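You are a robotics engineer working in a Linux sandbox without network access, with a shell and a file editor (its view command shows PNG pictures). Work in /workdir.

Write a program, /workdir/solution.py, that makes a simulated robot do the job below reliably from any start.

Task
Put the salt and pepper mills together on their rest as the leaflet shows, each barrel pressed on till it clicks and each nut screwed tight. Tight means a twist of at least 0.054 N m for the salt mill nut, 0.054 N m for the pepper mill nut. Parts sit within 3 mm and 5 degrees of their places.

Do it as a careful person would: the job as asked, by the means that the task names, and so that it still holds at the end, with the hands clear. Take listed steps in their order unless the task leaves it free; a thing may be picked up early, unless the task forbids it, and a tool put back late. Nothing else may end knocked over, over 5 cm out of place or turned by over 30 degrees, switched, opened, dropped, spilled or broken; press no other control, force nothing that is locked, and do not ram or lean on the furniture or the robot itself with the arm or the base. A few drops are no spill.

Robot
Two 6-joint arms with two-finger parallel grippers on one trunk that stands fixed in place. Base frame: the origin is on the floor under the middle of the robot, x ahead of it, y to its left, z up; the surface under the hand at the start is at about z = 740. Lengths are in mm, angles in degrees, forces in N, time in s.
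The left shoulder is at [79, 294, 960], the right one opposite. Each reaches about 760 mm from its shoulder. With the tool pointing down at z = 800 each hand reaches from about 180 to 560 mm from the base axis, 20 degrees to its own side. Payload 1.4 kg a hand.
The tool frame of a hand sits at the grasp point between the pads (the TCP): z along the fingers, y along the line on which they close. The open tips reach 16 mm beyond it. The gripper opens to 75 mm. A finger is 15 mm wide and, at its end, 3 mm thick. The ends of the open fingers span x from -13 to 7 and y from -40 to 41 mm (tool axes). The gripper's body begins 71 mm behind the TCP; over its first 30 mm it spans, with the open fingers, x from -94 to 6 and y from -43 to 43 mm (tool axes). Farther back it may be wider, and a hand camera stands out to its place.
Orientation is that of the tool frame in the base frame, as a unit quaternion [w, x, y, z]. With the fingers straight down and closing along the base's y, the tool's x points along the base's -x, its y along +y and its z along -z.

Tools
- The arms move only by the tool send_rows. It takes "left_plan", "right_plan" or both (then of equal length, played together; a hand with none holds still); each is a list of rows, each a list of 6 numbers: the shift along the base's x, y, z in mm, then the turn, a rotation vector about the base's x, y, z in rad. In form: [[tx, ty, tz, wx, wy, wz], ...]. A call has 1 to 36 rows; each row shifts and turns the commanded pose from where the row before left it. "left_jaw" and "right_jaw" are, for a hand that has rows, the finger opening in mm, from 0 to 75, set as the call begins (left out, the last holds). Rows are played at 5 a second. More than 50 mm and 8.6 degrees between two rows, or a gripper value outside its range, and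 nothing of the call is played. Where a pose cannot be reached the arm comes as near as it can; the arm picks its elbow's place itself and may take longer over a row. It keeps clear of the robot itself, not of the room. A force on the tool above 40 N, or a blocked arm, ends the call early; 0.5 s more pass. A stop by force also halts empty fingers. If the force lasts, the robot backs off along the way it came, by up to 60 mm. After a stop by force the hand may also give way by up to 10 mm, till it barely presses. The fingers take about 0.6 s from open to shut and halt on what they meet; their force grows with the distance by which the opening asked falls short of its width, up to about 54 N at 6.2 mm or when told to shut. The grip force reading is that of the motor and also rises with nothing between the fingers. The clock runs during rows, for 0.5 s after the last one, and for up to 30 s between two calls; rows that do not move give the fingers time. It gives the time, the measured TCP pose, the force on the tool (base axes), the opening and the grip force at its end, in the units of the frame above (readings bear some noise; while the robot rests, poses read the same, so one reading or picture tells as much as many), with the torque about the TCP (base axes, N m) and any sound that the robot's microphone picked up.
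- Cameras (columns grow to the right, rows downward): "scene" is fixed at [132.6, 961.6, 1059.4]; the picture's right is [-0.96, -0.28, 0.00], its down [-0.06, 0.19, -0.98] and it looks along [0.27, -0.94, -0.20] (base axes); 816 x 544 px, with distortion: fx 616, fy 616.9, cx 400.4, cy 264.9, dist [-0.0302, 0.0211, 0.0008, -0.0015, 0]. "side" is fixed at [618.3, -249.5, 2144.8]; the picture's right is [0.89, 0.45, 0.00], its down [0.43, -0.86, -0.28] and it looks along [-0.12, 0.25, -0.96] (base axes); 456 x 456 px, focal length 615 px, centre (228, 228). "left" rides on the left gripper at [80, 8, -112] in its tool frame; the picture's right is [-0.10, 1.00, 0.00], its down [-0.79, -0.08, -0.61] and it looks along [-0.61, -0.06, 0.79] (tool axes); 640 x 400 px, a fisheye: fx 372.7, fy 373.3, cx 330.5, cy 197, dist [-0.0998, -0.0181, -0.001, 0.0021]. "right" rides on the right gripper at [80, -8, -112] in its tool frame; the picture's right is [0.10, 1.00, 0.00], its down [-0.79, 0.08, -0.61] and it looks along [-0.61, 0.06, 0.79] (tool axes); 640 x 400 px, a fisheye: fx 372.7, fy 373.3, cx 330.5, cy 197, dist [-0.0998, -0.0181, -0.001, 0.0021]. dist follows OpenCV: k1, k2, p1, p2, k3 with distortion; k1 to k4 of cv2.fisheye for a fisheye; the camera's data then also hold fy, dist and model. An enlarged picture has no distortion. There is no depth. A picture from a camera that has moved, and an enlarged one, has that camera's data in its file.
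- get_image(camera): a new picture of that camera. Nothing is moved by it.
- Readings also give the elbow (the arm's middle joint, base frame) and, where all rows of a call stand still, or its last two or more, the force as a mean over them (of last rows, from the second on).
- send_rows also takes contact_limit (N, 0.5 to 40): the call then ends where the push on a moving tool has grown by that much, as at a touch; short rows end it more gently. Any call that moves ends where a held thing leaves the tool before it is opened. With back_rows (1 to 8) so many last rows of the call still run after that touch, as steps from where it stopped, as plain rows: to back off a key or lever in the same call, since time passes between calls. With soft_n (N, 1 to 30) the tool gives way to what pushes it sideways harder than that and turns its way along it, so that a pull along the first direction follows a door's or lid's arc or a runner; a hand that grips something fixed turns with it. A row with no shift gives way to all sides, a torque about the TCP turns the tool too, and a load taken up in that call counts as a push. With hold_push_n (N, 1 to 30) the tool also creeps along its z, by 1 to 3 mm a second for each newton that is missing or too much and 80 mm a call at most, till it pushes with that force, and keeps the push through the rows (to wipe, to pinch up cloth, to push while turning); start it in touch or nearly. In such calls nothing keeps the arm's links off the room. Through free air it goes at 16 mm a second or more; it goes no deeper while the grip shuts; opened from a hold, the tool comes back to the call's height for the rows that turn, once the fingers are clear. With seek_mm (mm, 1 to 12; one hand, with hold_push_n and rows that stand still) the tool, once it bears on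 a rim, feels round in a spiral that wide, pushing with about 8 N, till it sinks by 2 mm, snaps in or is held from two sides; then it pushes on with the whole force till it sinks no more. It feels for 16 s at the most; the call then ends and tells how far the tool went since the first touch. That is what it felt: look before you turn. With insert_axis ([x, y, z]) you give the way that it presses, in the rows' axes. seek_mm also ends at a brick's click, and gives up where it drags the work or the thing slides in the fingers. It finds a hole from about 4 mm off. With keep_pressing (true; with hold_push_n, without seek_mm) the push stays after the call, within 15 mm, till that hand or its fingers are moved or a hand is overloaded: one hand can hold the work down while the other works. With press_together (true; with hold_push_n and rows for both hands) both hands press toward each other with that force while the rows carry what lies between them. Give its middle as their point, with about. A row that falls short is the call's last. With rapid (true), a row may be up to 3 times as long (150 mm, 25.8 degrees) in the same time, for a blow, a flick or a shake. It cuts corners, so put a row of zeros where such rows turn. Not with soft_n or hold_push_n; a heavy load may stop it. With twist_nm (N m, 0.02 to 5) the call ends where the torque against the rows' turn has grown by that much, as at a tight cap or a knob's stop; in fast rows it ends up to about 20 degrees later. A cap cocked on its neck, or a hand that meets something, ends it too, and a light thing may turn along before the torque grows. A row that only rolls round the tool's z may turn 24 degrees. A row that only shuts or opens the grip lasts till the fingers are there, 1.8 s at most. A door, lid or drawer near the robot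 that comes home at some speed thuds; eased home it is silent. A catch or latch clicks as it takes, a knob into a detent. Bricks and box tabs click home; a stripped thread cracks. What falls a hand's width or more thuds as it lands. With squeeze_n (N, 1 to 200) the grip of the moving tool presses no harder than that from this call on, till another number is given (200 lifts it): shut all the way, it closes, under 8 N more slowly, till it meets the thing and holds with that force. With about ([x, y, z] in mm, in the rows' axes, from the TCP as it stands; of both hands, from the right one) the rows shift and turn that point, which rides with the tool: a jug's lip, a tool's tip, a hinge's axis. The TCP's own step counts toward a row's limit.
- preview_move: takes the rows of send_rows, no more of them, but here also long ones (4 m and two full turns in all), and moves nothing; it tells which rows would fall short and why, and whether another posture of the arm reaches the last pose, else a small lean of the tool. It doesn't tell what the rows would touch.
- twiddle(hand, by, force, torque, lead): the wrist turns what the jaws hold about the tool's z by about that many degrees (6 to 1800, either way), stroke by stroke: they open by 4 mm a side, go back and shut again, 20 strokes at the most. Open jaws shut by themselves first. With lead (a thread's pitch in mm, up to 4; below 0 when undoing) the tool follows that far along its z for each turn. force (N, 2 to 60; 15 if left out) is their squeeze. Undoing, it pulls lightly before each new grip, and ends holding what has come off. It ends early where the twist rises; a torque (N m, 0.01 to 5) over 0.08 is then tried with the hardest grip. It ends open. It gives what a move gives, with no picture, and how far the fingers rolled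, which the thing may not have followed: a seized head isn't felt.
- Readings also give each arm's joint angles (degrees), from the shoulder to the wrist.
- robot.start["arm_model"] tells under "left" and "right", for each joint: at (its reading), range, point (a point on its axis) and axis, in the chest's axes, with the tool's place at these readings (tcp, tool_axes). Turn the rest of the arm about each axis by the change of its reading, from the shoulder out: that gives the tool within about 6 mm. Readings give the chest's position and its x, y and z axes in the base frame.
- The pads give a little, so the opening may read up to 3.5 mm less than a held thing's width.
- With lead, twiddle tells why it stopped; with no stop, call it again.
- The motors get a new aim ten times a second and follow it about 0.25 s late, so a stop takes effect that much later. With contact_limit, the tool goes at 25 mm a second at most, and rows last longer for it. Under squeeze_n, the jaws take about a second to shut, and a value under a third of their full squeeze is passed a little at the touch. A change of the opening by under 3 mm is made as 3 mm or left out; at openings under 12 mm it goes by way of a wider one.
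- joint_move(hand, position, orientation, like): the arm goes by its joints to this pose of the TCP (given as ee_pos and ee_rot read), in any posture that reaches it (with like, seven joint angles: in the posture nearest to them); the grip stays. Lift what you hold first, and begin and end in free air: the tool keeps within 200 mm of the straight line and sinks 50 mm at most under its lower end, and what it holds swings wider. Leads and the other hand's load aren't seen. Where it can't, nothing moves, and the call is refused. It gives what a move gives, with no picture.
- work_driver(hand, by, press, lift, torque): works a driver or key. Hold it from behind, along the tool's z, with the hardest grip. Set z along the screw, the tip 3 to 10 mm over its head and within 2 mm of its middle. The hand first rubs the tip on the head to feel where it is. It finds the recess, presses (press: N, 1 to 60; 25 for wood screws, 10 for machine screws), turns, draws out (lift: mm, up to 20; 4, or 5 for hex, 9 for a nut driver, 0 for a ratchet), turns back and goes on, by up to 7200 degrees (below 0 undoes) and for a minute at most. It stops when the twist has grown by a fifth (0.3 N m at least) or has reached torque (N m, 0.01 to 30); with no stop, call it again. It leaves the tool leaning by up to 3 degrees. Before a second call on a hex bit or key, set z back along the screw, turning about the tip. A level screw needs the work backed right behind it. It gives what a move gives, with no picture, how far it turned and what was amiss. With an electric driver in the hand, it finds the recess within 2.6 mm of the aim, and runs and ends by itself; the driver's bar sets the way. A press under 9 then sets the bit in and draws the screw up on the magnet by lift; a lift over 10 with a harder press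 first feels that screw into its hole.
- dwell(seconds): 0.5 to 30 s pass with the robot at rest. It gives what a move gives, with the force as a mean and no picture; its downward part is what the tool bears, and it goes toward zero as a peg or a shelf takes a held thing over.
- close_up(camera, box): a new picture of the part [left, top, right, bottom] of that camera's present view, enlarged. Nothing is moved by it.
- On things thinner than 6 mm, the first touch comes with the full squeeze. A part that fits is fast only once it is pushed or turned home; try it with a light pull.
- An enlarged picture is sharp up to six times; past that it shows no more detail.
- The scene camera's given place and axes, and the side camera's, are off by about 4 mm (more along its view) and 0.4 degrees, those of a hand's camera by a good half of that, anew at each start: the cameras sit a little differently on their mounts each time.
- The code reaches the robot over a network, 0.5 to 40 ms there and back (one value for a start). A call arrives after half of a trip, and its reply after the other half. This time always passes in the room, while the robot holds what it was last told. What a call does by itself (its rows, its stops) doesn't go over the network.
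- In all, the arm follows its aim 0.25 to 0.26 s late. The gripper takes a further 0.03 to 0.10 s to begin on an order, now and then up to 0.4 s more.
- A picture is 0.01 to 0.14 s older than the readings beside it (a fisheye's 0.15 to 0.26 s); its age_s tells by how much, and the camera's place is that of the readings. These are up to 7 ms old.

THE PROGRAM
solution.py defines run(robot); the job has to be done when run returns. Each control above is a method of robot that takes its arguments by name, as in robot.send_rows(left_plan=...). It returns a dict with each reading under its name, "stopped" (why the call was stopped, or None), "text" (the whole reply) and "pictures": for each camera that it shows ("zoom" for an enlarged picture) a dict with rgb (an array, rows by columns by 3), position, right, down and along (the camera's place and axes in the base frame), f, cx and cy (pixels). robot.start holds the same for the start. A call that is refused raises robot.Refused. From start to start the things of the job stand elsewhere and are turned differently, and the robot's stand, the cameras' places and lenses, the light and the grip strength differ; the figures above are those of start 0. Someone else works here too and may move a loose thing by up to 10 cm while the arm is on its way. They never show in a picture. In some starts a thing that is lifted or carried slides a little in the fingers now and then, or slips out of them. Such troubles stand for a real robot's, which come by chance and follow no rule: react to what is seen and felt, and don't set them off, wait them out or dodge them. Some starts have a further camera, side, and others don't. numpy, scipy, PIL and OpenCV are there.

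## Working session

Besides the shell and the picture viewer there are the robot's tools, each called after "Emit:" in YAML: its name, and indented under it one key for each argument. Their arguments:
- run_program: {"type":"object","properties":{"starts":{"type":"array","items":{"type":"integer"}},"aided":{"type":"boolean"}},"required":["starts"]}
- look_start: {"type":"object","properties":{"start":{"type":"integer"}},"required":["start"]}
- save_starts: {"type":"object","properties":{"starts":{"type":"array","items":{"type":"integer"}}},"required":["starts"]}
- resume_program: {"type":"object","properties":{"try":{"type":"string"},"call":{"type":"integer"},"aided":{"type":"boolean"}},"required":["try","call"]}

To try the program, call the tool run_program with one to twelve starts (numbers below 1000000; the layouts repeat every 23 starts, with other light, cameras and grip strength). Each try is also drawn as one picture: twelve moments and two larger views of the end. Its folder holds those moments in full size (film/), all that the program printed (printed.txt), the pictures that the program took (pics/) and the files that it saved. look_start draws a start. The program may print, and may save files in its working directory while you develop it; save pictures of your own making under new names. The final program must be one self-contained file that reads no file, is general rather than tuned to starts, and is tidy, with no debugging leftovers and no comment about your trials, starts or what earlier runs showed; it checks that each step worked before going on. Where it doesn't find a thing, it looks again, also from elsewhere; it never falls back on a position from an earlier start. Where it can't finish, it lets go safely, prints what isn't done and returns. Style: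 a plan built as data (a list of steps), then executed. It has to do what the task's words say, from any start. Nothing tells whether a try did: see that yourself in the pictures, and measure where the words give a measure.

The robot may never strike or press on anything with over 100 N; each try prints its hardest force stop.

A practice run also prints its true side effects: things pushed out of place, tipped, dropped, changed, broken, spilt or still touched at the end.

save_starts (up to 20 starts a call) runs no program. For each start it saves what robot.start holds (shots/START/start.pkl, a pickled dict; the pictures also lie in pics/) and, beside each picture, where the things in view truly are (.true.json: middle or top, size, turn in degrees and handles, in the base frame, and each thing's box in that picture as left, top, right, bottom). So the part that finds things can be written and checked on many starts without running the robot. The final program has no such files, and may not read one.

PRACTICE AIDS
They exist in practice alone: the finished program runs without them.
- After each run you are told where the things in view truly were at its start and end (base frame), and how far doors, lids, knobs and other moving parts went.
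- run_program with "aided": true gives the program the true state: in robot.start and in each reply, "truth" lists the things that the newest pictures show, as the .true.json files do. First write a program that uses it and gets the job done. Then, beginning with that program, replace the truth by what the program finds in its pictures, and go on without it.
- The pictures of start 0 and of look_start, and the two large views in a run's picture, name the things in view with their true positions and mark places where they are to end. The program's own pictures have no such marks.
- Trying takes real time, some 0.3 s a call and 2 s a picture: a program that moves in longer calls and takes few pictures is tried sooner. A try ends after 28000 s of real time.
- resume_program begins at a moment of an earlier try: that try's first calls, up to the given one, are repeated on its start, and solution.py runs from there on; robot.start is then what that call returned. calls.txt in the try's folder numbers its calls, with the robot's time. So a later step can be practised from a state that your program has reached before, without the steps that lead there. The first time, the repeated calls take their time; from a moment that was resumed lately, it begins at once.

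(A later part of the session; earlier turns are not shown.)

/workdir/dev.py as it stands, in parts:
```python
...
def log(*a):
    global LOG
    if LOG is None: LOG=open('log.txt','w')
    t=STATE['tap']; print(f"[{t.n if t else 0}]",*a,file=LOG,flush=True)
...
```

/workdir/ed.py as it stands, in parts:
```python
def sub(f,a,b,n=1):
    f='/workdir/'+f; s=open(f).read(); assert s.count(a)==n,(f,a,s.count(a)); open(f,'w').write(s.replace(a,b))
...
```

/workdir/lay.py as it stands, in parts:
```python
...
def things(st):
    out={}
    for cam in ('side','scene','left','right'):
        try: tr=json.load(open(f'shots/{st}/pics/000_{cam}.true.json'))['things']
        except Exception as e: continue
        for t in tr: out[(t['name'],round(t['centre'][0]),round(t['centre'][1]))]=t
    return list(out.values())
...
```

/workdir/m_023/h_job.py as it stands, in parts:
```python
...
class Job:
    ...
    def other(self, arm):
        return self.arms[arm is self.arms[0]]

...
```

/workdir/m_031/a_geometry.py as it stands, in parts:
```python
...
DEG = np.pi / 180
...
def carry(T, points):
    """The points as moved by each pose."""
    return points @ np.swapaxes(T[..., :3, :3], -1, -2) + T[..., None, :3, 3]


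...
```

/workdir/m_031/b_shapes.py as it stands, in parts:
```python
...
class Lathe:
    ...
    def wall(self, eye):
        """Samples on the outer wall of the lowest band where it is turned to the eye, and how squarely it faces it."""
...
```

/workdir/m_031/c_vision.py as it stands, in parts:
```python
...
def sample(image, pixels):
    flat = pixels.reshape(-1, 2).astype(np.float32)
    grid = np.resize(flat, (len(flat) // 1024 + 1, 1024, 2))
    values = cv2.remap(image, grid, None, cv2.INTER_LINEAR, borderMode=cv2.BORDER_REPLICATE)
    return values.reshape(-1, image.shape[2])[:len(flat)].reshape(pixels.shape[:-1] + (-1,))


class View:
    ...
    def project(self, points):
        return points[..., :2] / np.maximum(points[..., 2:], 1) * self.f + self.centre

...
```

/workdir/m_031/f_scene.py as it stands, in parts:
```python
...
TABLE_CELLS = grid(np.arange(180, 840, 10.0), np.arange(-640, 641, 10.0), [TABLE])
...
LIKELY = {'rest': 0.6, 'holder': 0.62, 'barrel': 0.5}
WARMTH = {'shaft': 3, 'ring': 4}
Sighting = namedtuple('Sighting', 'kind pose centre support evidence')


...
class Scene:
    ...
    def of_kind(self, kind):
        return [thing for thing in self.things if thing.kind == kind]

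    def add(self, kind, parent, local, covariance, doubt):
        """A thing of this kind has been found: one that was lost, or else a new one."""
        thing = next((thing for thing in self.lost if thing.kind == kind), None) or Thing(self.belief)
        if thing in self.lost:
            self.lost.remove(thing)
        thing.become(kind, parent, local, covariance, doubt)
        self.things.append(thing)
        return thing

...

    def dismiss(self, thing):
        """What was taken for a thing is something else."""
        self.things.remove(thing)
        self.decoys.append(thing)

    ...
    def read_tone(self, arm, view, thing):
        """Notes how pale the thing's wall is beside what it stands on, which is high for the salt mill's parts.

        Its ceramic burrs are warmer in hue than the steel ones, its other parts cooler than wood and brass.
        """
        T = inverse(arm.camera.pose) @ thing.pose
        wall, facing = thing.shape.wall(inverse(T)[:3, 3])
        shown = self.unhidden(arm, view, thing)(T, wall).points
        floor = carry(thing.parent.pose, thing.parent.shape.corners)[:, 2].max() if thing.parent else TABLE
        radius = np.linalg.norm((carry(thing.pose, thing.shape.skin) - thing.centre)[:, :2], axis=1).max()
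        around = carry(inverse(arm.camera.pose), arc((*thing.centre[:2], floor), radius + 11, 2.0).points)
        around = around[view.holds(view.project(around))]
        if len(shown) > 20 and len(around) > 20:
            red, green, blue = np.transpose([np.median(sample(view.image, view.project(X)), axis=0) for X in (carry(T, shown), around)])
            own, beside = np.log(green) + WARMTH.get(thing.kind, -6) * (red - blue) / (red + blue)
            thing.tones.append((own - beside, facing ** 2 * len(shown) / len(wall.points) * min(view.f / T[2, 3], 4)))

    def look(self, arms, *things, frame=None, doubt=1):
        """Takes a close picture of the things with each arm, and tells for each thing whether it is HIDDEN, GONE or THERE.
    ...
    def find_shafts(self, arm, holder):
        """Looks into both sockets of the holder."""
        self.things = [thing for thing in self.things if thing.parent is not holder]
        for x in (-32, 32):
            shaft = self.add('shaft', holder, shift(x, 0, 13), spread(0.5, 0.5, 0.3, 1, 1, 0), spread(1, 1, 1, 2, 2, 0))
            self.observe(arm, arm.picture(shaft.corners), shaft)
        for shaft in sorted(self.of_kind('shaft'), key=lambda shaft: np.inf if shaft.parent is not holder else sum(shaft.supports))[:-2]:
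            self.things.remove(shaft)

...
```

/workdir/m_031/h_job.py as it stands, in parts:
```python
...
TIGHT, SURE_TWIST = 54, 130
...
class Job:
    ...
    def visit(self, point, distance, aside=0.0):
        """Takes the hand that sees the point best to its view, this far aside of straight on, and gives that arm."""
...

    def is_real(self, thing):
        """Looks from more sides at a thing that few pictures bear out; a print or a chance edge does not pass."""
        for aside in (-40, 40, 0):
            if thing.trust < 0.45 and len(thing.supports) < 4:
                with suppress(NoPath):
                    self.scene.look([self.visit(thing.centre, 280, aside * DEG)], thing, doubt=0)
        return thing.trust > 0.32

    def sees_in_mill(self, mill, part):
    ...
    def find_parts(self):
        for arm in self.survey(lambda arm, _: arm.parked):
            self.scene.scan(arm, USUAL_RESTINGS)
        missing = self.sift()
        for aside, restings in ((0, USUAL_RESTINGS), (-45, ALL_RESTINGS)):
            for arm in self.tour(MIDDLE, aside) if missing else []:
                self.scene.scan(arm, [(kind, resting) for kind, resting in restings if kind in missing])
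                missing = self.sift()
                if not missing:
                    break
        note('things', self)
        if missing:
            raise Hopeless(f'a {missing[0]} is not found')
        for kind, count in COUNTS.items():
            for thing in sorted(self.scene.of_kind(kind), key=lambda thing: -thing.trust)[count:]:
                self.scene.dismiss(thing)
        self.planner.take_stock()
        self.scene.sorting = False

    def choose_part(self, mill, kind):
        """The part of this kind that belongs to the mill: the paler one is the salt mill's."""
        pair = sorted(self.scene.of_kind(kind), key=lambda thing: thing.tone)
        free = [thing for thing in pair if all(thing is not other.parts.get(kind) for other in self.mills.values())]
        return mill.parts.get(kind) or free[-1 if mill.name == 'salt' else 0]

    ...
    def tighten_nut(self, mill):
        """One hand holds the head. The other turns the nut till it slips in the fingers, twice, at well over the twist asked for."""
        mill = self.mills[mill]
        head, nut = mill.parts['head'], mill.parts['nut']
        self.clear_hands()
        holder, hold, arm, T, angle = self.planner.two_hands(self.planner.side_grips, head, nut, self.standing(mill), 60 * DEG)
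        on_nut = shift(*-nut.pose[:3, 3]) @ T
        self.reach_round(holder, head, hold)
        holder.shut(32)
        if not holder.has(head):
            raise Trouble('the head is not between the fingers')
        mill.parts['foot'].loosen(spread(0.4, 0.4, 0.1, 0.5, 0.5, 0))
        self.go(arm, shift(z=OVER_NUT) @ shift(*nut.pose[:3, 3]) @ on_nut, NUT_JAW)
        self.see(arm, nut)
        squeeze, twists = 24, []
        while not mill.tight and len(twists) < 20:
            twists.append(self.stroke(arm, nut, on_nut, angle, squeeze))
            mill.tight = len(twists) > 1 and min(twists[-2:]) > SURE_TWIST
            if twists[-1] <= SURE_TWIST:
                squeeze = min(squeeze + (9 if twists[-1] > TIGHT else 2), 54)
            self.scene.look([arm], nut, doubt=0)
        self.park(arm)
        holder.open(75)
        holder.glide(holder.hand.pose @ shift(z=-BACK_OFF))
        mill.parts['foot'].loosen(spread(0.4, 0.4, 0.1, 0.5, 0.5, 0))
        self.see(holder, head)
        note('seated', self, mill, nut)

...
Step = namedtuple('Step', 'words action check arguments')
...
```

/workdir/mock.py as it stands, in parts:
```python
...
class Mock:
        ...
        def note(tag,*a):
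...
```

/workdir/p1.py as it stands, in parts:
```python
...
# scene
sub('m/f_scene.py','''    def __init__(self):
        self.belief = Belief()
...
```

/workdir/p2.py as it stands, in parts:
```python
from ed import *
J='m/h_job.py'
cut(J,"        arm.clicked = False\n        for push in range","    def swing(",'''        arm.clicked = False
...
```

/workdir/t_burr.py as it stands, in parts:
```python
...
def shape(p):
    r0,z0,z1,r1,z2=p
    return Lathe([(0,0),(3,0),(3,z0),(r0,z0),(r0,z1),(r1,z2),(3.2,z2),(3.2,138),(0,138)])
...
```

View /workdir/pics/m.png

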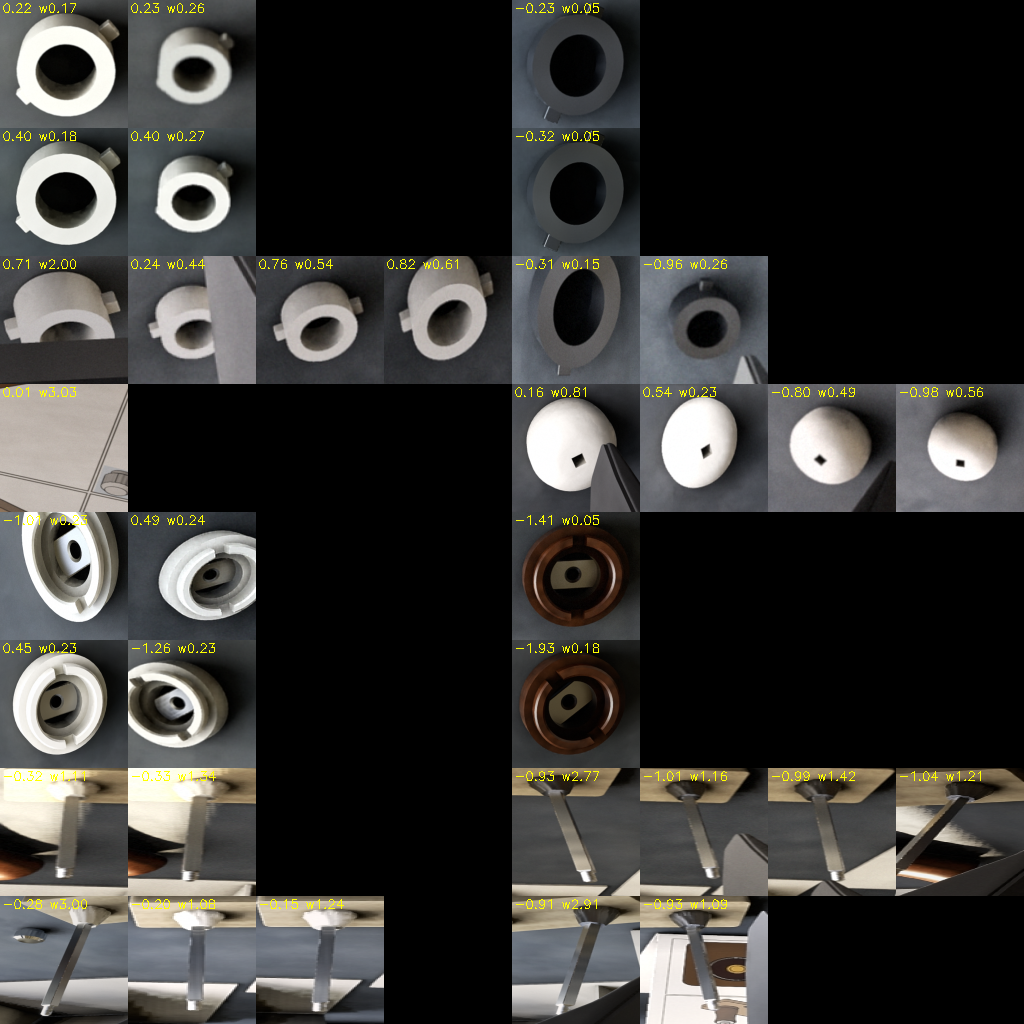

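```bash
cd /workdir; cat m/g_planner.py
```

```text
from f_scene import *


# ---------------------------------------------------------------- choosing grasps, places and paths

# Grasps by the lean of the hand and its bearing. The last leans hold the part with the very tips, to reach farther.
USUAL_LEANS, FAR_LEANS = np.r_[-150:151:6, 45:64:6], np.r_[45:61:1.5]
PITCHES, BEARINGS = np.meshgrid(np.r_[USUAL_LEANS, FAR_LEANS] * DEG, np.arange(36) * 10 * DEG, indexing='ij')
SHALLOW = np.repeat([0, 3.5], [len(USUAL_LEANS), len(FAR_LEANS)])[:, None]
GRASPS = tool_turn(BEARINGS, PITCHES) @ shift(*-GRIP_POINT) @ shift(z=-SHALLOW)
TURNS = spin(2, BEARINGS[0])
BODY_HULLS = [PALM_HULL, Hull(box_corners((-75, -30, -190), (-13, 30, -101))), Hull(box_corners((-20, -14, -136), (72, 14, -114)))]
CAMERA_CORNERS = box_corners((-13, -13, -23), (13, 13, 2))
LINK_BALLS = ((2, (0, 0, 0), 45), (2, (-60, 0, 60), 34), (2, (-60, 0, 130), 32), (2, (-60, 0, 190), 30),
              (3, (0, 0, 0), 38), (3, (-55, 0, 74), 40), (3, (0, 0, 74), 38))
SHELF_FRONT, SHELF_TOP, UPPER_ARM_RADIUS = 174, 900, 54
DETOUR = 7.0
WISHED_STOPS = ((330, 0), (450, 0), (560, 0), (330, 200), (330, -200), (470, 230), (470, -230))
BEARINGS_LYING = (-90, -45, 0, 45, 90)
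BARREL_GRIP, SIDE_GRIP, BACK_OFF = 79, 12, 55

# A place for a part: its pose, the motions that the hand also makes there, the things that the fingers
# may come close to, and what the rest of the way costs for each of the TURNS of the part.
Place = namedtuple('Place', 'pose motions beside onward')


def grasps(kind):
    """The poses of a hand that holds the part, in the part's axes."""
    return shift(z=np.where(np.abs(PITCHES) < 91 * DEG, *PARTS[kind].grips)) @ GRASPS


def origin_of(part):
    return Place(part.keyed_pose, [shift(z=HOVER)], [part.parent] if part.parent else [], None)


def short_of(value, wanted, scale):
    return (np.maximum(wanted - value, 0) / scale) ** 2


def cheapest(turned_costs, place):
    return (turned_costs + place.onward[:, None, None, None]).min(0)


def skins(things):
    return np.concatenate([np.empty((0, 3))] + [carry(thing.pose, thing.shape.skin) for thing in things])


def link_balls(arm, q):
    frames = links(arm.side, q)
    return [(carry(arm.hand.stand() @ frames[k], np.array([centre], float)), radius) for k, centre, radius in LINK_BALLS]


def hand_corners(arm, opening):
    """The corners of the fingers, and those of the rest of the hand."""
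    finger = np.concatenate([hull.corners for hull in FINGER_HULLS]) + [0, opening / 2, 0]
    body = [hull.corners for hull in BODY_HULLS] + [carry(arm.camera.local, CAMERA_CORNERS)]
    return np.r_[finger, finger * [1, -1, 1]], np.concatenate(body)


def wires(hulls, step):
    """Points on the lines between the corners of each hull, one for each cell of this size."""
    lines = [polyline(ends, step / 3).points for corners in hulls for ends in itertools.combinations(corners, 2)]
    points = np.concatenate([*hulls, *lines])
    return points[np.unique(np.round(points / step), axis=0, return_index=True)[1]]


FINGER_WIRES = wires([hull.corners * [1, sign, 1] + [0, 30 * sign, 0] for hull in FINGER_HULLS for sign in (1, -1)], 14)
BODY_WIRES = wires([hull.corners + 10 * np.sign(hull.corners - hull.corners.mean(0)) for hull in BODY_HULLS], 20)
BALL = unit(np.delete(grid(*[[-1, 0, 1]] * 3), 13, axis=0))


def gaps(arm, T, q, opening, points, off_fingers=True):
    """For each pose, the least distance from the arm to the points; off_fingers marks those that count for the fingers."""
    local = carry(inverse(T), points)
    near = ((local - [-10, 0, -85]) ** 2).sum(-1) < 150 ** 2
    X = local[near]
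    beside = np.c_[X[:, 0], np.abs(X[:, 1]) - opening / 2, X[:, 2]]
    to_fingers = np.min([hull.distance(beside) for hull in FINGER_HULLS], axis=0) + 99 * ~np.broadcast_to(off_fingers, near.shape)[near]
    to_body = [hull.distance(X) for hull in BODY_HULLS + [Hull(carry(arm.camera.local, CAMERA_CORNERS))]]
    gap = np.full(near.shape, 50.0)
    gap[near] = np.min([to_fingers] + to_body, axis=0)
    gap, high = gap.min(1, initial=50), points[points[:, 2] > TABLE + 45]
    for centres, radius in link_balls(arm, q):
        gap = np.minimum(gap, cdist(centres[:, 0], high).min(1, initial=999) - radius)
    return gap


def own_gaps(arm, q, corners):
    """For each set of joint angles, the least distance from the hand's corners to the trunk's shelf and to the upper arm."""
    frames = links(arm.side, q)
    x, _, z = np.moveaxis(carry(frames[-1], corners), -1, 0)
    from_shoulder = carry(inverse(frames[1]) @ frames[-1], corners)
    to_arm = np.linalg.norm(from_shoulder - np.clip(from_shoulder, 0, UPPER_ARM * UP), axis=-1) - UPPER_ARM_RADIUS
    return np.minimum(np.maximum(x - SHELF_FRONT, z - SHELF_TOP), to_arm).min(1)


class Planner:
    def __init__(self, scene, arms):
        self.scene, self.arms = scene, arms
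        self.floor, self.span = 920.0, (-450.0, 450.0)
        self.strangers = np.empty((0, 3))
        self.latest, self.shunned, self.ignored = [], [], []

    def shun_latest(self):
        """Makes postures like that of the latest route's end dearer, since they led to trouble."""
        self.shunned += self.latest

    def take_stock(self):
        """Opens the space over the table once all parts are found, and notes what else stands there."""
        known, busy = skins(self.scene.things), self.scene.busy
        busy[cdist(TABLE_CELLS[:, :2], known[:, :2]).min(1) < 28] = 0
        cells = TABLE_CELLS[np.isfinite(busy) & (busy > BARE) & (TABLE_CELLS[:, :2] % 20 == 0).all(1)]
        self.strangers = np.concatenate([cells + height * UP for height in (20, 60)])
        self.floor, self.span = TABLE, (min(-450, known[:, 1].min() - 70), max(450, known[:, 1].max() + 70))

    def obstacles(self, arm, now=False):
        """The things, and points on the other arm: where it is now, or else where it will be."""
        other, points = arm.other, []
        for T in [other.hand.pose] if now else other.stations:
            points += [carry(T, np.r_[FINGER_WIRES, BODY_WIRES, carry(other.camera.local, CAMERA_CORNERS)])]
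            points += [centre + radius * BALL for centre, radius in link_balls(other, other.hand.readings_for(T)[0])]
        return [thing for thing in self.scene.things if thing not in [arm.held, *self.ignored]], np.concatenate(points)

    def clearance(self, arm, T, q, opening, beside=(), absent=(), now=False):
        """For each pose, the least distance to any thing, the table, the robot or the limits of the free space."""
        things, other_arm = self.obstacles(arm, now)
        far = np.r_[skins(thing for thing in things if thing not in [*beside, *absent]), other_arm]
        points = np.r_[far, skins(thing for thing in things if thing in beside and thing not in absent)]
        gap = gaps(arm, T, q, opening, points, np.arange(len(points)) < len(far))
        fingers, body = hand_corners(arm, opening)
        _, y, z = np.moveaxis(np.concatenate([carry(T, fingers) + 7 * UP, carry(T, body)], 1), -1, 0)
        limits = np.min([z - self.floor, y - self.span[0], self.span[1] - y], axis=(0, 2))
        return np.min([gap, limits, own_gaps(arm, q, np.r_[fingers, body])], axis=0)

    def room(self, arm, T, opening, absent=()):
        return self.clearance(arm, T[None], arm.hand.readings_for(T[None])[0], opening, absent=absent)[0]

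    def roomiest(self, arm, T, width, absent=()):
        """The opening that keeps the fingers farthest both from a part of this width and from all else."""
        openings = np.minimum(width + np.array([14, 22, 30]), 75)
        return min(openings, key=lambda opening: np.exp((width - opening) / 8) + np.exp(-self.room(arm, T, opening, absent) / 4))

    def strain(self, arm, T, opening, beside=(), absent=(), sight=None):
        """A cost for each pose of the hand, infinite where it cannot go; sight is a point that it should see."""
        q, room = arm.hand.readings_for(T)
        cost = np.full(len(T), np.inf)
        able = np.flatnonzero((room > 2 * DEG) & (carry(T, np.concatenate(hand_corners(arm, opening)))[..., 2].min(1) > self.floor - 5))
        if not len(able):
            return cost
        gap = self.clearance(arm, T[able], q[able], opening, beside, absent)
        able, gap = able[gap > 1.5], gap[gap > 1.5]
        T, q = T[able], q[able]
        cost[able] = short_of(room[able], 12 * DEG, 5 * DEG) + short_of(gap, 16, 4.5) + (q[:, 5] / 2.2) ** 2 + (q[:, 4] - np.pi / 2) ** 2
        cost[able] += 2 * (gaps(arm, T, q, opening, self.strangers, False) < 8)
        for posture in (posture for other, posture in self.shunned if other is arm):
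            cost[able] += 4 * np.exp(-((q - posture) ** 2).sum(1) / (28 * DEG) ** 2)
        if sight is not None:
            things, other_arm = self.obstacles(arm)
            points = np.r_[skins(thing for thing in things if thing not in [*beside, *absent]), other_arm]
            eyes = (T @ arm.camera.local)[:, :3, 3]
            for part in (0.2, 0.4, 0.55, 0.7, 0.82):
                cost[able] += 1.4 * (cdist(eyes + part * (sight - eyes), points).min(1, initial=99) < 15)
        return cost

    def strain_at(self, arm, part, place, T):
        """The cost of each pose of a hand that takes the part from the place or brings it there."""
        opening = min(75, PARTS[part.kind].width + 14)
        cost = self.strain(arm, T, opening, [part, *place.beside], [part], carry(place.pose, part.shape.centre[None])[0])
        for motion in place.motions:
            able = np.isfinite(cost)
            cost[able] = np.maximum(cost[able], self.strain(arm, motion @ T[able], opening, [part, *place.beside], [part]))
        return cost + ((np.arccos(np.clip(-T[:, 2, 2], -1, 1)) - 20 * DEG) / (35 * DEG)) ** 2

    def grasp_costs(self, part, place):
        """The cost of each grasp by each arm, with the part at the place."""
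        T = (place.pose @ grasps(part.kind)).reshape(-1, 4, 4)
        costs = np.full((2, len(T)), np.inf)
        sound = np.isfinite(self.grasp_faults(part)).ravel()
        costs[:, sound] = [self.strain_at(arm, part, place, T[sound]) for arm in self.arms]
        return costs.reshape(2, *PITCHES.shape)

    @staticmethod
    def grasp_faults(part):
        """The cost of each grasp as such: the part has to stay off the palm and in sight, and its lugs or corners off the pads."""
        held = inverse(grasps(part.kind)[:, 0])
        gap = np.min([hull.distance(carry(held, part.shape.skin)).min(1) for hull in BODY_HULLS], axis=0)
        bottom = held[:, :3, 3] - camera_mount('left')[:3, 3]
        cost = np.where(gap > 5, short_of(np.arctan2(-bottom[:, 0], bottom[:, 2]), 14 * DEG, 4 * DEG), np.inf)[:, None] + 2 * SHALLOW + 0 * BEARINGS
        if part.kind == 'ring':
            aside = np.abs(wrap(BEARINGS, np.pi))
            cost = cost + np.where(aside < 45 * DEG, (aside / (35 * DEG)) ** 2, 2 * DETOUR)
        return cost + (part.kind == 'shaft') * (wrap(BEARINGS, np.pi / 2) / (17 * DEG)) ** 2

    def free_places(self, part, poses=None):
        """Places on the bare table where the part can be set down on its way: in these poses, or else upright or lying."""
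        others = skins(thing for thing in self.scene.things if thing is not part)
        taken, shape, places = cKDTree(np.r_[others, TABLE_CELLS[self.scene.busy > BARE]][:, :2]), part.shape, []
        if poses is None:
            lying_down = part.kind in ('shaft', 'barrel') or tilt(part.pose) > 25 * DEG
            poses = [spin(2, bearing * DEG) @ T for T in shape.restings if lying_down and abs(T[2, 2]) < 0.2 for bearing in BEARINGS_LYING]
            poses += shape.restings[:part.kind != 'shaft']
        for T in poses:
            spine = carry(T, np.linspace(0, shape.height, 5)[:, None] * UP)
            room = taken.query((TABLE_CELLS[:, None] + spine)[..., :2])[0].min(1) - shape.radius
            for wish in WISHED_STOPS if room.max() > 16 else []:
                merit = np.where(room > 16, 1.5 * np.minimum(room, 55) - np.linalg.norm(TABLE_CELLS[:, :2] - wish, axis=1), -np.inf)
                places.append(Place(shift(*TABLE_CELLS[merit.argmax()]) @ T, [shift(z=HOVER)], [], np.zeros(len(TURNS))))
        return places

    def turned_costs(self, part, place):
        """The cost of each grasp by each arm, for each of the TURNS of the part at the place."""
        costs = self.grasp_costs(part, place).astype(np.float32)
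        return np.stack([np.roll(costs, -k, axis=-1) for k in range(len(TURNS))])

    def detours(self, part, goal):
        """The stops where the part may be taken anew, and for each grasp what the way on from it then costs."""
        faults, stops = self.grasp_faults(part), self.free_places(part)
        onward, tables = cheapest(self.turned_costs(part, goal), goal), [self.turned_costs(part, stop) for stop in stops]
        for _ in range(3):
            stops = [stop._replace(onward=(costs + faults + onward).min((1, 2, 3)) + DETOUR) for stop, costs in zip(stops, tables)]
            onward = np.min([onward] + [cheapest(costs, stop) for stop, costs in zip(stops, tables)], axis=0)
        return stops, onward

    def plan(self, part, origin, goal=None):
        """The arm and the grasp, if there are any, for the next leg of the part's way to the goal, or else to any free place."""
        first = self.grasp_costs(part, origin) + self.grasp_faults(part)
        ends = [goal] if goal else self.free_places(part)
        total = first + np.min([cheapest(self.turned_costs(part, end), end) for end in ends], axis=0, initial=np.inf)
        if goal and total.min() > DETOUR + 5:
            total = first + self.detours(part, goal)[1]
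        if not np.isfinite(total.min()):
            return None, None
        which, *grasp = np.unravel_index(total.argmin(), total.shape)
        note('plan', part, self.arms[which], grasp, first[which][tuple(grasp)], total.min())
        return self.arms[which], grasps(part.kind)[tuple(grasp)]

    def blockers(self, part, origin, goal, loose):
        """Those of the loose things that are in the way of the grasp that would be best without them, the worst first."""
        self.ignored = loose
        arm, grasp = self.plan(part, origin, goal)
        self.ignored = []
        if arm is None:
            return []
        T = shift(z=np.array([0, HOVER])) @ origin.pose @ grasp
        gap = {thing: gaps(arm, T, arm.hand.readings_for(T)[0], PARTS[part.kind].width + 14, skins([thing])).min() for thing in loose}
        return sorted((thing for thing in loose if gap[thing] < 5), key=gap.get)

    def best_turn(self, arm, place):
        """The least cost of going on by way of the place with the part as it sits in the hand, and its pose there."""
        part = arm.held
        poses = place.pose @ TURNS @ spin(2, -part.key)
        costs, able = place.onward.astype(float), np.isfinite(place.onward)
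        if able.any():
            costs[able] += self.strain_at(arm, part, place, poses[able] @ inverse(part.local))
        return costs.min(), place, poses[costs.argmin()]

    def choose_place(self, arm, goal):
        """Where the held part goes next, to the goal or to a stop, and its pose there, if it can go anywhere as it is held."""
        options = [self.best_turn(arm, goal)]
        if options[0][0] > DETOUR + 5:
            options += [self.best_turn(arm, stop) for stop in self.detours(arm.held, goal)[0]]
        cost, place, T = min(options, key=lambda option: option[0])
        note('place', cost, place is goal, T[:3, 3])
        return (place, T) if np.isfinite(cost) else (None, None)

    def presser(self, barrel, upright, beside):
        """The arm and the grasp, by the barrel's top, that give way least when they push it down.

        The pads hold it upright only along the line on which they close, so that should be the way it leans.
        """
        options = shift(z=BARREL_GRIP) @ tool_turn(*grid(BEARINGS[0], np.arange(-6, 55, 6) * DEG).T)
        unheld = np.cross((upright @ options)[:, :3, 1], barrel.pose[:3, 2])[:, 2]
        best = (np.inf, None, None)
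        for arm in self.arms:
            places = (upright, barrel.pose, shift(z=HOVER) @ barrel.pose)
            costs = np.max([self.strain(arm, T @ options, 75, beside, sight=barrel.centre) for T in places], axis=0)
            for k in np.flatnonzero(np.isfinite(costs)):
                give = (rises(arm.side, arm.hand.readings_for(upright @ options[k])[0], GRIP_POINT) ** 2 / STIFFNESS).sum()
                best = min(best, (costs[k] + 3 * give + (unheld[k] / (2 * DEG)) ** 2, arm, options[k]), key=lambda option: option[0])
        if best[1] is None:
            raise Trouble('no hand reaches the top of the barrel')
        return best[1:]

    def stroke(self, arm, nut, beside, longest):
        """The merit, the first pose and the angle of the longest easy stroke in which the arm turns the nut clockwise."""
        place = Place(shift(*nut.pose[:3, 3]), [shift(z=25)], beside, None)
        usable = np.isfinite(self.grasp_faults(nut)[:, 0]) & (np.abs(PITCHES[:, 0] - 15 * DEG) < 40 * DEG) & (SHALLOW[:, 0] == 0)
        T = place.pose @ grasps('nut')[usable]
        costs = self.strain_at(arm, nut, place, T.reshape(-1, 4, 4)).reshape(T.shape[:2]) + self.grasp_faults(nut)[usable]
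        steps = np.arange(round(longest / (10 * DEG)) + 1)
        merits = (steps[:, None, None] - 2 * np.maximum.accumulate([np.roll(costs, k, axis=-1) for k in steps]))[3:]
        count, *grasp = np.unravel_index(merits.argmax(), merits.shape)
        return merits.max(), T[tuple(grasp)], (count + 3) * 10 * DEG

    def side_grips(self, arm, head, beside):
        """The easiest poses, with their costs, in which the arm holds the head from the side."""
        yaws, pitches = np.meshgrid(BEARINGS[0, ::2], np.arange(60, 103, 6) * DEG, indexing='ij')
        T = shift(*head.pose[:3, 3] + SIDE_GRIP * UP) @ tool_turn(yaws, pitches) @ shift(*-GRIP_POINT)
        costs = np.maximum(*(self.strain(arm, T.reshape(-1, 4, 4) @ shift(z=-back), 75, beside) for back in (0, BACK_OFF)))
        costs = costs.reshape(yaws.shape) + ((pitches - 92 * DEG) / (18 * DEG)) ** 2
        return [(costs[k].min(), T[k, costs[k].argmin()]) for k in np.argsort(costs.min(1))[:6]]

    def side_views(self, arm, nut, _):
        """Poses, with their costs, from which the arm sees the nut from the side."""
        bearing = np.arctan2(*(nut.centre - shoulder(arm.side))[1::-1])
        return [self.vantage(arm, nut.pose[:3, 3], 310, bearing + aside * DEG, 50 * DEG) for aside in (-35, 0, 35)]

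    def two_hands(self, stations, part, nut, beside, longest):
        """The arm that helps, with its pose, and the arm that turns the nut, with its first pose and its stroke.

        stations gives the poses in which an arm can help at the part.
        """
        options = []
        for helper, turner in (self.arms, self.arms[::-1]):
            for cost, station in stations(helper, part, beside):
                if np.isfinite(cost):
                    with helper.stationed([station]):
                        merit, T, angle = self.stroke(turner, nut, beside, longest)
                    options.append((merit - 2 * cost, helper, station, turner, T, angle))
        merit, *choice = max(options, key=lambda option: option[0], default=[-np.inf])
        if not np.isfinite(merit):
            raise Hopeless('the hands cannot work at the nut together')
        note('stroke', choice, merit)
        return choice

    def vantage(self, arm, point, distance, yaw, pitch, across=None):
        """The cost and the pose of a hand whose camera sees the point from about this distance and direction.

        With across, another camera's line of sight, it looks across that line rather than along the yaw.
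        """
        options = grid(np.arange(-125, 126, 12.5) * DEG, np.arange(-18, 55, 8) * DEG, distance + np.array([0, 50, 110, 180]))
        ahead = arm.camera.local[:3, 3] + options[:, 2:] * [-np.sin(23 * DEG), 0, np.cos(23 * DEG)]
        T = shift(*point) @ tool_turn(options[:, 0], options[:, 1]) @ shift(*-ahead.T)
        cost = (((options - [yaw, pitch, distance]) / [25 * DEG if across is None else np.pi, 15 * DEG, 70]) ** 2).sum(1)
        if across is not None:
            cost += (unit(point - (T @ arm.camera.local)[:, :3, 3]) @ unit(across) / 0.35) ** 2
        cost += self.strain(arm, T, 75, sight=point)
        able = np.isfinite(cost)
        if able.any():
            cost[able] += short_of(self.clearance(arm, T[able], arm.hand.readings_for(T[able])[0], 75), 30 if across is None else 48, 8)
        return cost.min(), T[cost.argmin()]

    @staticmethod
    def way_up(arm, T, level, back):
        """Joint angles that draw the hand back along its fingers and raise it to the level, drawing in and leaning no more than it must."""
        q, room = arm.hand.readings_for(T @ shift(z=-back))
        T, corners = (T @ shift(z=-back), [q]) if back and room > 0 else (T, [])
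        inward = unit((shoulder(arm.side) - T[:3, 3]) * [1, 1, 0])
        options = grid(np.arange(-40, 241, 20.0), np.arange(0, 51, 10) * DEG)
        options = options[np.argsort(np.abs(options[:, 0]) + 150 * options[:, 1])]
        poses = shift(*(T[:3, 3] + options[:, :1] * inward).T)
        poses[:, :3, :3] = Rotation.from_rotvec(options[:, 1:] * np.cross(UP, inward)).as_matrix() @ T[:3, :3]
        for rise in np.linspace(0, level - T[2, 3], max(0, int((level - T[2, 3]) / 45) + 2))[1:] if level > T[2, 3] else []:
            q, room = arm.hand.readings_for(shift(z=rise) @ poses)
            corners.append(q[(room > 4 * DEG).argmax()])
        return corners

    def route(self, arm, goal, opening):
        """Joint angles along a path to the goal that keeps well clear of everything, and the pace that is safe at each."""
        options, self.latest = [], [(arm, arm.hand.readings_for(goal)[0])]
        things, other_arm = self.obstacles(arm, now=True)
        for level, back in [(830, 0), (890, 0), *itertools.product((0, 945, 1000, 1055), (0, 30, 100))]:
            corners = [*self.way_up(arm, arm.hand.pose, level, back), *self.way_up(arm, goal, level, back)[::-1], arm.joints(goal)]
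            along, angles_at = joint_path(arm.side, np.array([arm.hand.q, *corners]))
            marks = crowded_ends(along[-1], int(along[-1] / 9) + 12)
            q = angles_at(marks)
            first, last = arm.hand.bend(q[0]), arm.hand.bend(q[-1])
            T = arm.hand.stand() @ forward(arm.side, q + first + np.outer(marks / marks[-1], last - first))
            gap = self.clearance(arm, T, q, opening, now=True)
            if arm.held:
                held, shape = T @ arm.held.local, arm.held.shape
                gap = np.minimum(gap, shape.distance(carry(inverse(held), np.r_[skins(things), other_arm])).min(1))
                gap = np.minimum(gap, carry(held, shape.skin)[..., 2].min(1) - TABLE)
            if gap.min() > min(3, gap[0] - 2.5, gap[-1] - 2.5):
                straying = 3 + 0.03 * np.minimum(np.minimum(marks, marks[::-1]), 150)
                risk = sum(60 * zone.max() for zone in np.array_split(np.exp(-gap / straying), 5))
                crossing = (gaps(arm, T, q, opening, self.strangers) < 20).mean()
                options.append((along[-1] / 350 + risk + 8 * crossing, q[1:], np.clip(0.7 * gap, 5, 32)))
        if not options:
            raise NoPath(f'no free path is found for the {arm.side} arm')
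        return min(options, key=lambda option: option[0])[1:]
```

```bash
cd /workdir; cat mock.py; cat x5.py; cat tr.sh; grep -n "def hang_on" -B12 -A22 m/d_belief.py
```

```text
# kinematic dry run of the plan on the true layouts: no pictures, no contacts
import sys,os,pickle,time,numpy as np
from replay import module
from lay import things
m=module(os.environ.get('SOL','/workdir/solution.py'))
from scipy.spatial.transform import Rotation
class Mock:
    class Refused(Exception): pass
    def __init__(s,st):
        s.start=pickle.load(open(f'/workdir/shots/{st}/start.pkl','rb')); s.r=dict(s.start,stopped=None,text='heard: snap',pictures={}); s.rows=0; s.calls=0
        s.T={side:m.forward(side,m.joint_readings(side,s.start)) for side in m.SIDES}; s.width=20
    def send_rows(s,**kw):
        s.calls+=1
        for side in m.SIDES:
            if f'{side}_plan' not in kw: continue
            k=3 if kw.get('rapid') else 1
            for row in kw[f'{side}_plan']:
                s.rows+=1
                if np.linalg.norm(row[:3])>50*k or np.linalg.norm(row[3:])>.15*k: raise s.Refused(str(row))
                s.T[side]=m.pose(s.T[side][:3,3]+row[:3],Rotation.from_rotvec(row[3:]).as_matrix()@s.T[side][:3,:3])
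            T=s.T[side]; q,room=m.joints_for(side,T)
            s.r=dict(s.r); s.r[f'{side}_joint angles']=np.insert(np.degrees(q),2,0); s.r[f'{side}_ee_pos']=T[:3,3]; s.r[f'{side}_ee_rot']=np.roll(Rotation.from_matrix(T[:3,:3]).as_quat(),1)
            if f'{side}_jaw' in kw: s.r[f'{side}_opening']=kw[f'{side}_jaw'] or (51 if getattr(s,'wide',0)==side and kw['squeeze_n']==32 else s.width)
            if f'{side}_jaw' in kw: s.r[f'{side}_moment']=[0,0,0.2*(kw[f'{side}_jaw']==0)]
        return s.r
def setup(st,quiet=True):
    robot=Mock(st); job=m.Job(robot); sc=job.scene; T=things(st); rng=np.random.default_rng(st)
    sc.look=lambda arm,*t,**k:[m.THERE]*len(t)
    for t in T:
        kind=t['name'].split()[-1]
        if kind not in m.SHAPES: continue
        c=t['centre']; P=m.shift(c[0],c[1],740)@m.spin(2,np.radians(t['yaw']))@m.SHAPES[kind].restings[kind=='barrel']
        if kind=='shaft': P=m.shift(c[0],c[1],753)
        x=sc.add(kind,None,P,m.lying(m.SHAPES[kind],P,1,1),m.lying(m.SHAPES[kind],P,8,6)); x.tones=[(float('salt' in t['name']),1)]
    a,b=[x.pose[:3,3] for x in sc.of_kind('shaft')]
    h=sc.add('holder',None,m.shift(*((a+b)/2-[0,0,13]))@m.spin(2,np.arctan2(*(a-b)[1::-1])),m.spread(1,1,1,1,1,1),m.spread(1,1,1,1,1,1))
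    for x in sc.of_kind('shaft'): x.hang_on(h)
    for kind in m.PARTS:
        while len(sc.of_kind(kind))<2:
            p=np.r_[rng.uniform(300,650),rng.uniform(-350,350),740]
            if np.linalg.norm(m.skins(sc.things)[:,:2]-p[:2],axis=1).min()>50:
                x=sc.add(kind,None,m.shift(*p)@m.SHAPES[kind].restings[kind=='barrel'],m.spread(1,1,1,1,1,1),m.spread(1,1,1,1,1,1)); x.tones=[(0.5,1)]
    sc.busy[:]=0; job.planner.take_stock(); sc.sorting=False
    g=m.Job.grip
    def grip(arm,part,T): robot.width=m.PARTS[part.kind].width-1; return g(job,arm,part,T)
    job.grip=grip; job.leave=lambda arm,mill,h:m.Job.leave(job,arm,mill,4.5 if arm.held.kind=='nut' else h)
    return robot,job
if __name__=='__main__':
    for st in map(int,sys.argv[1].split(',')):
        robot,job=setup(st); out=[]; t0=time.time()
        def note(tag,*a):
            if tag=='plan': out.append(f'{a[0].kind[:3]}:{a[1].side[0]}{m.PITCHES[tuple(a[2])]/m.DEG:.0f}/{a[4]:.0f}')
            if tag=='place' and not a[1]: out.append('STOP')
            if tag=='stroke': c=a[0]; out.append(f'[hold {c[0].side[0]}{np.degrees(np.arccos(-c[1][2,2])):.0f} turn {np.degrees(np.arccos(-c[3][2,2])):.0f} {c[4]/m.DEG:.0f} m{a[1]:.0f}]')
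            if tag=='watch':
                idle,cost,T,point,arm=a; s1=point-(T@idle.camera.local)[:3,3]; s2=point-arm.camera.pose[:3,3]; out.append(f'w{cost:.0f},{np.degrees(np.arccos(m.unit(s1)@m.unit(s2))):.0f}')
            if tag=='step' and 'press' in a[1].words: robot.width=50
            if tag=='step' and ('screw' in a[1].words or 'tighten' in a[1].words): robot.width=19
            if tag=='stroke' and a[0][4]<1.1 and not m.STATE.get('x'): robot.wide=a[0][0].side
            if tag=='turned':
                for mill in job.mills.values():
                    if 'nut' in mill.parts and not mill.snug: mill.parts['nut'].local[2,3]-=1
            if tag=='seated': robot.wide=None
            if tag=='TROUBLE':
                out.append(f'<<{a[0]}>>')
                if len(sys.argv)>2: import traceback; traceback.print_exc()
        m.note=note; m.experiment=lambda *a:None
        r=job.work(m.PLAN[3:])
        if r: out.append('FAIL '+r)
        print(st,f'{time.time()-t0:.0f}s {robot.calls}c',' '.join(out),flush=True)
def run(robot):
    STATE['limit']=LAST
    if RESUME: job=restore(robot,f'/workdir/runs/{RESUME[0]}/ck_{RESUME[1]}.pkl')
    else: job=Job(Tap(robot))
    try:
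        reason=job.work(PLAN)
        log('END',reason); print('FAIL' if reason else 'DONE',STATE['k'],reason)
        if reason: STATE['limit']=1e9; job.scene.lost.clear(); job.work(PLAN[-1:])
    except Exception as e:
        log(traceback.format_exc()[-1200:]); print('CRASH',STATE['k'],repr(e))
    print(f'real {time.time()-T0:.0f}',STATE['tap'].n,'calls; troubles',STATE.get('troubles',0))
#!/bin/bash
# tr.sh RUN : troubles of all starts
for d in /workdir/runs/$1_start*; do awk -v s=${d##*start} '/=====/{k=$3} /TROUBLE|thud|crack|Traceback|END [a-z]/{sub(/TROUBLE /,""); l=substr($0,index($0,"]")+2); if(l!=p) print "s" s, "k" k, substr($0,1,'${2:-130}'); p=l}' $d/log.txt; done
67-        if other is None:
68-            return self.pose, self.sensitivity()
69-        T = inverse(other.pose) @ self.pose
70-        return T, self.sensitivity() - adjoint(inverse(T)) @ other.sensitivity()
71-
72-    def correct(self, twist):
73-        self.local = self.local @ from_twist(twist)
74-
75-    def reset(self, parent, local, covariance):
76-        self.parent, self.local = parent, local
77-        self.belief.replace(self.columns, 0 * self.belief.rows(self.columns), covariance)
78-
79:    def hang_on(self, parent):
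80-        self.local, rows = self.seen_from(parent)
81-        self.parent = parent
82-        self.belief.replace(self.columns, rows)
83-
84-    def loosen(self, covariance):
85-        self.belief.covariance[self.columns, self.columns] += covariance
86-
87-    def confine(self, other, point, axis, value, deviation):
88-        """Takes in that a point of this frame has the given coordinate in the other frame."""
89-        T, rows = self.seen_from(other)
90-        along = T[axis, :3]
91-        miss = value - along @ point - T[axis, 3]
92-        self.belief.update(np.r_[along, np.cross(point, along)][None] @ rows, np.eye(1) / deviation ** 2, [miss / deviation ** 2])
93-
94-
95-class Hand:
96-    """Where a hand truly is, given its joint readings.
97-
98-    The errors are a twist of the arm's stand and, for each joint, an offset, a flex for each N m of load,
99-    a play, and a drift that takes up the remainder and changes as the arm moves.
100-    """
101-    parent = None
```

```bash
cd /workdir; sed -i 's/\bsorting\b/surveying/g' m/*.py mock.py; cat > /tmp/e.py <<'EOF'
from ed import *
F,H='m/f_scene.py','m/h_job.py'
sub(F,"WARMTH = {'shaft': 3, 'ring': 4}\n","WARMTH = {'shaft': 3, 'ring': 4}\nTONE_GAPS = {'foot': 1.4, 'shaft': 0.6, 'ring': 1.1, 'barrel': 1.4, 'head': 1.4, 'nut': 1.4}\n")
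sub(F,"""        self.busy, self.surveying = np.full(len(TABLE_CELLS), np.inf), True
""","""        self.busy, self.surveying, self.unsorted = np.full(len(TABLE_CELLS), np.inf), True, set()
""")
sub(F,"""        \"\"\"A thing of this kind has been found: one that was lost, or else a new one.\"\"\"
""","""        \"\"\"A thing of this kind has been found: one that was lost, or else a new one, which is yet to be told from its twin.\"\"\"
""")
sub(F,"""            self.lost.remove(thing)
        thing.become""","""            self.lost.remove(thing)
        elif kind in TONE_GAPS:
            self.unsorted.add(kind)
        thing.become""")
sub(F,"""    def dismiss(self, thing):
        \"\"\"What was taken for a thing is something else.\"\"\"
        self.things.remove(thing)
""","""    def standing_in(self, holder):
        return [thing for thing in self.things if thing.parent is holder]

    def dismiss(self, thing):
        \"\"\"What was taken for a thing is something else, and nothing stands in it.\"\"\"
        self.things = [other for other in self.things if thing not in (other, other.parent)]
""")
sub(F,"if thing.shape.round and self.surveying and found.support > 0.4:","if thing.kind in self.unsorted and thing is not arm.held and found.support > 0.4:")
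sub(F,"""        Its ceramic burrs are warmer in hue than the steel ones, its other parts cooler than wood and brass.
""","""        Its ceramic burrs are warmer in hue than the steel ones, its other parts cooler than wood and brass.
        Glare makes any wall pale, so the darker part of the wall counts.
""")
sub(F,"""            red, green, blue = np.transpose([np.median(sample(view.image, view.project(X)), axis=0) for X in (carry(T, shown), around)])
            own, beside = np.log(green) + WARMTH.get(thing.kind, -6) * (red - blue) / (red + blue)
            thing.tones.append((own - beside, facing ** 2 * len(shown) / len(wall.points) * min(view.f / T[2, 3], 4)))
""","""            colours = (sample(view.image, view.project(points)).T for points in (carry(T, shown), around))
            own, beside = (np.log(green) + WARMTH.get(thing.kind, -6) * (red - blue) / (red + blue) for red, green, blue in colours)
            weight = facing ** 2 * len(shown) / len(wall.points) * min(view.f / T[2, 3], 4)
            thing.tones.append((np.percentile(own, 20) - np.median(beside), weight))
""")
sub(F,"""        \"\"\"Looks into both sockets of the holder.\"\"\"
""","""        \"\"\"Looks into both sockets of the holder. One that is found again is empty where its shaft has been taken.\"\"\"
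        count = len(self.standing_in(holder)) or 2
""")
sub(F,"""        for shaft in sorted(self.of_kind('shaft'), key=lambda shaft: np.inf if shaft.parent is not holder else sum(shaft.supports))[:-2]:
""","""        for shaft in sorted(self.standing_in(holder), key=lambda shaft: -sum(shaft.supports))[count:]:
""")
sub(H,"""        \"\"\"Looks from more sides at a thing that few pictures bear out; a print or a chance edge does not pass.\"\"\"
        for aside in (-40, 40, 0):
            if thing.trust < 0.45 and len(thing.supports) < 4:
                with suppress(NoPath):
                    self.scene.look([self.visit(thing.centre, 280, aside * DEG)], thing, doubt=0)
        return thing.trust > 0.32
""","""        \"\"\"Looks from more sides at a thing that few pictures bear out; a print, a chance edge or a block with no shaft does not pass.\"\"\"
        for aside in (-40, 40, 0):
            if 0.1 < thing.trust < 0.45 and len(thing.supports) < 4:
                self.look_again(thing, aside)
        return thing.trust > 0.32 and (thing.kind != 'holder' or any(map(self.is_real, self.scene.standing_in(thing))))
""")
sub(H,"""    def is_real(self, thing):
""","""    def look_again(self, thing, aside):
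        with suppress(NoPath):
            self.scene.look([self.visit(thing.centre, 280, aside * DEG)], thing, doubt=0)

    def is_real(self, thing):
""")
sub(H,"""    def choose_part(self, mill, kind):
""","""    def tell_apart(self):
        \"\"\"Looks from more sides at each loose part whose tone is poorly read or close to that of its twin.\"\"\"
        for kind in sorted(self.scene.unsorted - set(self.mills['salt'].parts)):
            pair = self.scene.of_kind(kind)
            for aside, part in itertools.product((0, -40, 40), pair):
                if sum(weight for _, weight in part.tones) < 0.4 or np.ptp([twin.tone for twin in pair]) < TONE_GAPS[kind]:
                    self.look_again(part, aside)
        note('things', self)
        self.scene.unsorted.clear()

    def choose_part(self, mill, kind):
""")
sub(H,"""        note('things', self)
        if missing:""","""        if missing:""")
sub(H,"""        Step('find the parts', Job.find_parts, lambda job: not job.scene.surveying, ())]
""","""        Step('find the parts', Job.find_parts, lambda job: not job.scene.surveying, ()),
        Step("tell the salt mill's parts from the pepper mill's", Job.tell_apart, lambda job: not job.scene.unsorted, ())]
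""")
sub(H,"""            mill.tight = len(twists) > 1 and min(twists[-2:]) > SURE_TWIST
            if twists[-1] <= SURE_TWIST:
                squeeze = min(squeeze + (9 if twists[-1] > TIGHT else 2), 54)
""","""            mill.tight = sum(twist > SURE_TWIST for twist in twists) > 1
            squeeze = min(squeeze + (8 if TIGHT < max(twists) <= SURE_TWIST else 2), 54)
""")
EOF
python3 /tmp/e.py 2>&1 || PYTHONPATH=$PYTHONPATH:/workdir python3 - < /tmp/e.py; diff <(cat m_031/[a-z]_*.py) <(cat m/[a-z]_*.py) | head -150
```

```text
1133a1134
> TONE_GAPS = {'foot': 1.4, 'shaft': 0.6, 'ring': 1.1, 'barrel': 1.4, 'head': 1.4, 'nut': 1.4}
1215c1216
<         self.busy, self.sorting = np.full(len(TABLE_CELLS), np.inf), True
---
>         self.busy, self.surveying, self.unsorted = np.full(len(TABLE_CELLS), np.inf), True, set()
1221c1222
<         """A thing of this kind has been found: one that was lost, or else a new one."""
---
>         """A thing of this kind has been found: one that was lost, or else a new one, which is yet to be told from its twin."""
1224a1226,1227
>         elif kind in TONE_GAPS:
>             self.unsorted.add(kind)
1234a1238,1240
>     def standing_in(self, holder):
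>         return [thing for thing in self.things if thing.parent is holder]
> 
1236,1237c1242,1243
<         """What was taken for a thing is something else."""
<         self.things.remove(thing)
---
>         """What was taken for a thing is something else, and nothing stands in it."""
>         self.things = [other for other in self.things if thing not in (other, other.parent)]
1295c1301
<         if thing.shape.round and self.sorting and found.support > 0.4:
---
>         if thing.kind in self.unsorted and thing is not arm.held and found.support > 0.4:
1324a1331
>         Glare makes any wall pale, so the darker part of the wall counts.
1334,1336c1341,1344
<             red, green, blue = np.transpose([np.median(sample(view.image, view.project(X)), axis=0) for X in (carry(T, shown), around)])
<             own, beside = np.log(green) + WARMTH.get(thing.kind, -6) * (red - blue) / (red + blue)
<             thing.tones.append((own - beside, facing ** 2 * len(shown) / len(wall.points) * min(view.f / T[2, 3], 4)))
---
>             colours = (sample(view.image, view.project(points)).T for points in (carry(T, shown), around))
>             own, beside = (np.log(green) + WARMTH.get(thing.kind, -6) * (red - blue) / (red + blue) for red, green, blue in colours)
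>             weight = facing ** 2 * len(shown) / len(wall.points) * min(view.f / T[2, 3], 4)
>             thing.tones.append((np.percentile(own, 20) - np.median(beside), weight))
1408c1416
<         others = set(COUNTS if self.sorting else PARTS) - kinds if 'rest' not in kinds else []
---
>         others = set(COUNTS if self.surveying else PARTS) - kinds if 'rest' not in kinds else []
1423c1431
<             on_print = not self.sorting and self.busy[cdist(TABLE_CELLS, [centre]).argmin()] > BARE
---
>             on_print = not self.surveying and self.busy[cdist(TABLE_CELLS, [centre]).argmin()] > BARE
1436c1444
<         for block in [] if self.sorting else self.of_kind('rest') + self.of_kind('holder'):
---
>         for block in [] if self.surveying else self.of_kind('rest') + self.of_kind('holder'):
1451c1459,1460
<         """Looks into both sockets of the holder."""
---
>         """Looks into both sockets of the holder. One that is found again is empty where its shaft has been taken."""
>         count = len(self.standing_in(holder)) or 2
1456c1465
<         for shaft in sorted(self.of_kind('shaft'), key=lambda shaft: np.inf if shaft.parent is not holder else sum(shaft.supports))[:-2]:
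---
>         for shaft in sorted(self.standing_in(holder), key=lambda shaft: -sum(shaft.supports))[count:]:
1975a1985,1988
>     def look_again(self, thing, aside):
>         with suppress(NoPath):
>             self.scene.look([self.visit(thing.centre, 280, aside * DEG)], thing, doubt=0)
> 
1977c1990
<         """Looks from more sides at a thing that few pictures bear out; a print or a chance edge does not pass."""
---
>         """Looks from more sides at a thing that few pictures bear out; a print, a chance edge or a block with no shaft does not pass."""
1979,1982c1992,1994
<             if thing.trust < 0.45 and len(thing.supports) < 4:
<                 with suppress(NoPath):
<                     self.scene.look([self.visit(thing.centre, 280, aside * DEG)], thing, doubt=0)
<         return thing.trust > 0.32
---
>             if 0.1 < thing.trust < 0.45 and len(thing.supports) < 4:
>                 self.look_again(thing, aside)
>         return thing.trust > 0.32 and (thing.kind != 'holder' or any(map(self.is_real, self.scene.standing_in(thing))))
2052d2063
<         note('things', self)
2059c2070,2080
<         self.scene.sorting = False
---
>         self.scene.surveying = False
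> 
>     def tell_apart(self):
>         """Looks from more sides at each loose part whose tone is poorly read or close to that of its twin."""
>         for kind in sorted(self.scene.unsorted - set(self.mills['salt'].parts)):
>             pair = self.scene.of_kind(kind)
>             for aside, part in itertools.product((0, -40, 40), pair):
>                 if sum(weight for _, weight in part.tones) < 0.4 or np.ptp([twin.tone for twin in pair]) < TONE_GAPS[kind]:
>                     self.look_again(part, aside)
>         note('things', self)
>         self.scene.unsorted.clear()
2550,2552c2571,2572
<             mill.tight = len(twists) > 1 and min(twists[-2:]) > SURE_TWIST
<             if twists[-1] <= SURE_TWIST:
<                 squeeze = min(squeeze + (9 if twists[-1] > TIGHT else 2), 54)
---
>             mill.tight = sum(twist > SURE_TWIST for twist in twists) > 1
>             squeeze = min(squeeze + (8 if TIGHT < max(twists) <= SURE_TWIST else 2), 54)
2638c2658,2659
<         Step('find the parts', Job.find_parts, lambda job: not job.scene.sorting, ())]
---
>         Step('find the parts', Job.find_parts, lambda job: not job.scene.surveying, ()),
>         Step("tell the salt mill's parts from the pepper mill's", Job.tell_apart, lambda job: not job.scene.unsorted, ())]
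```

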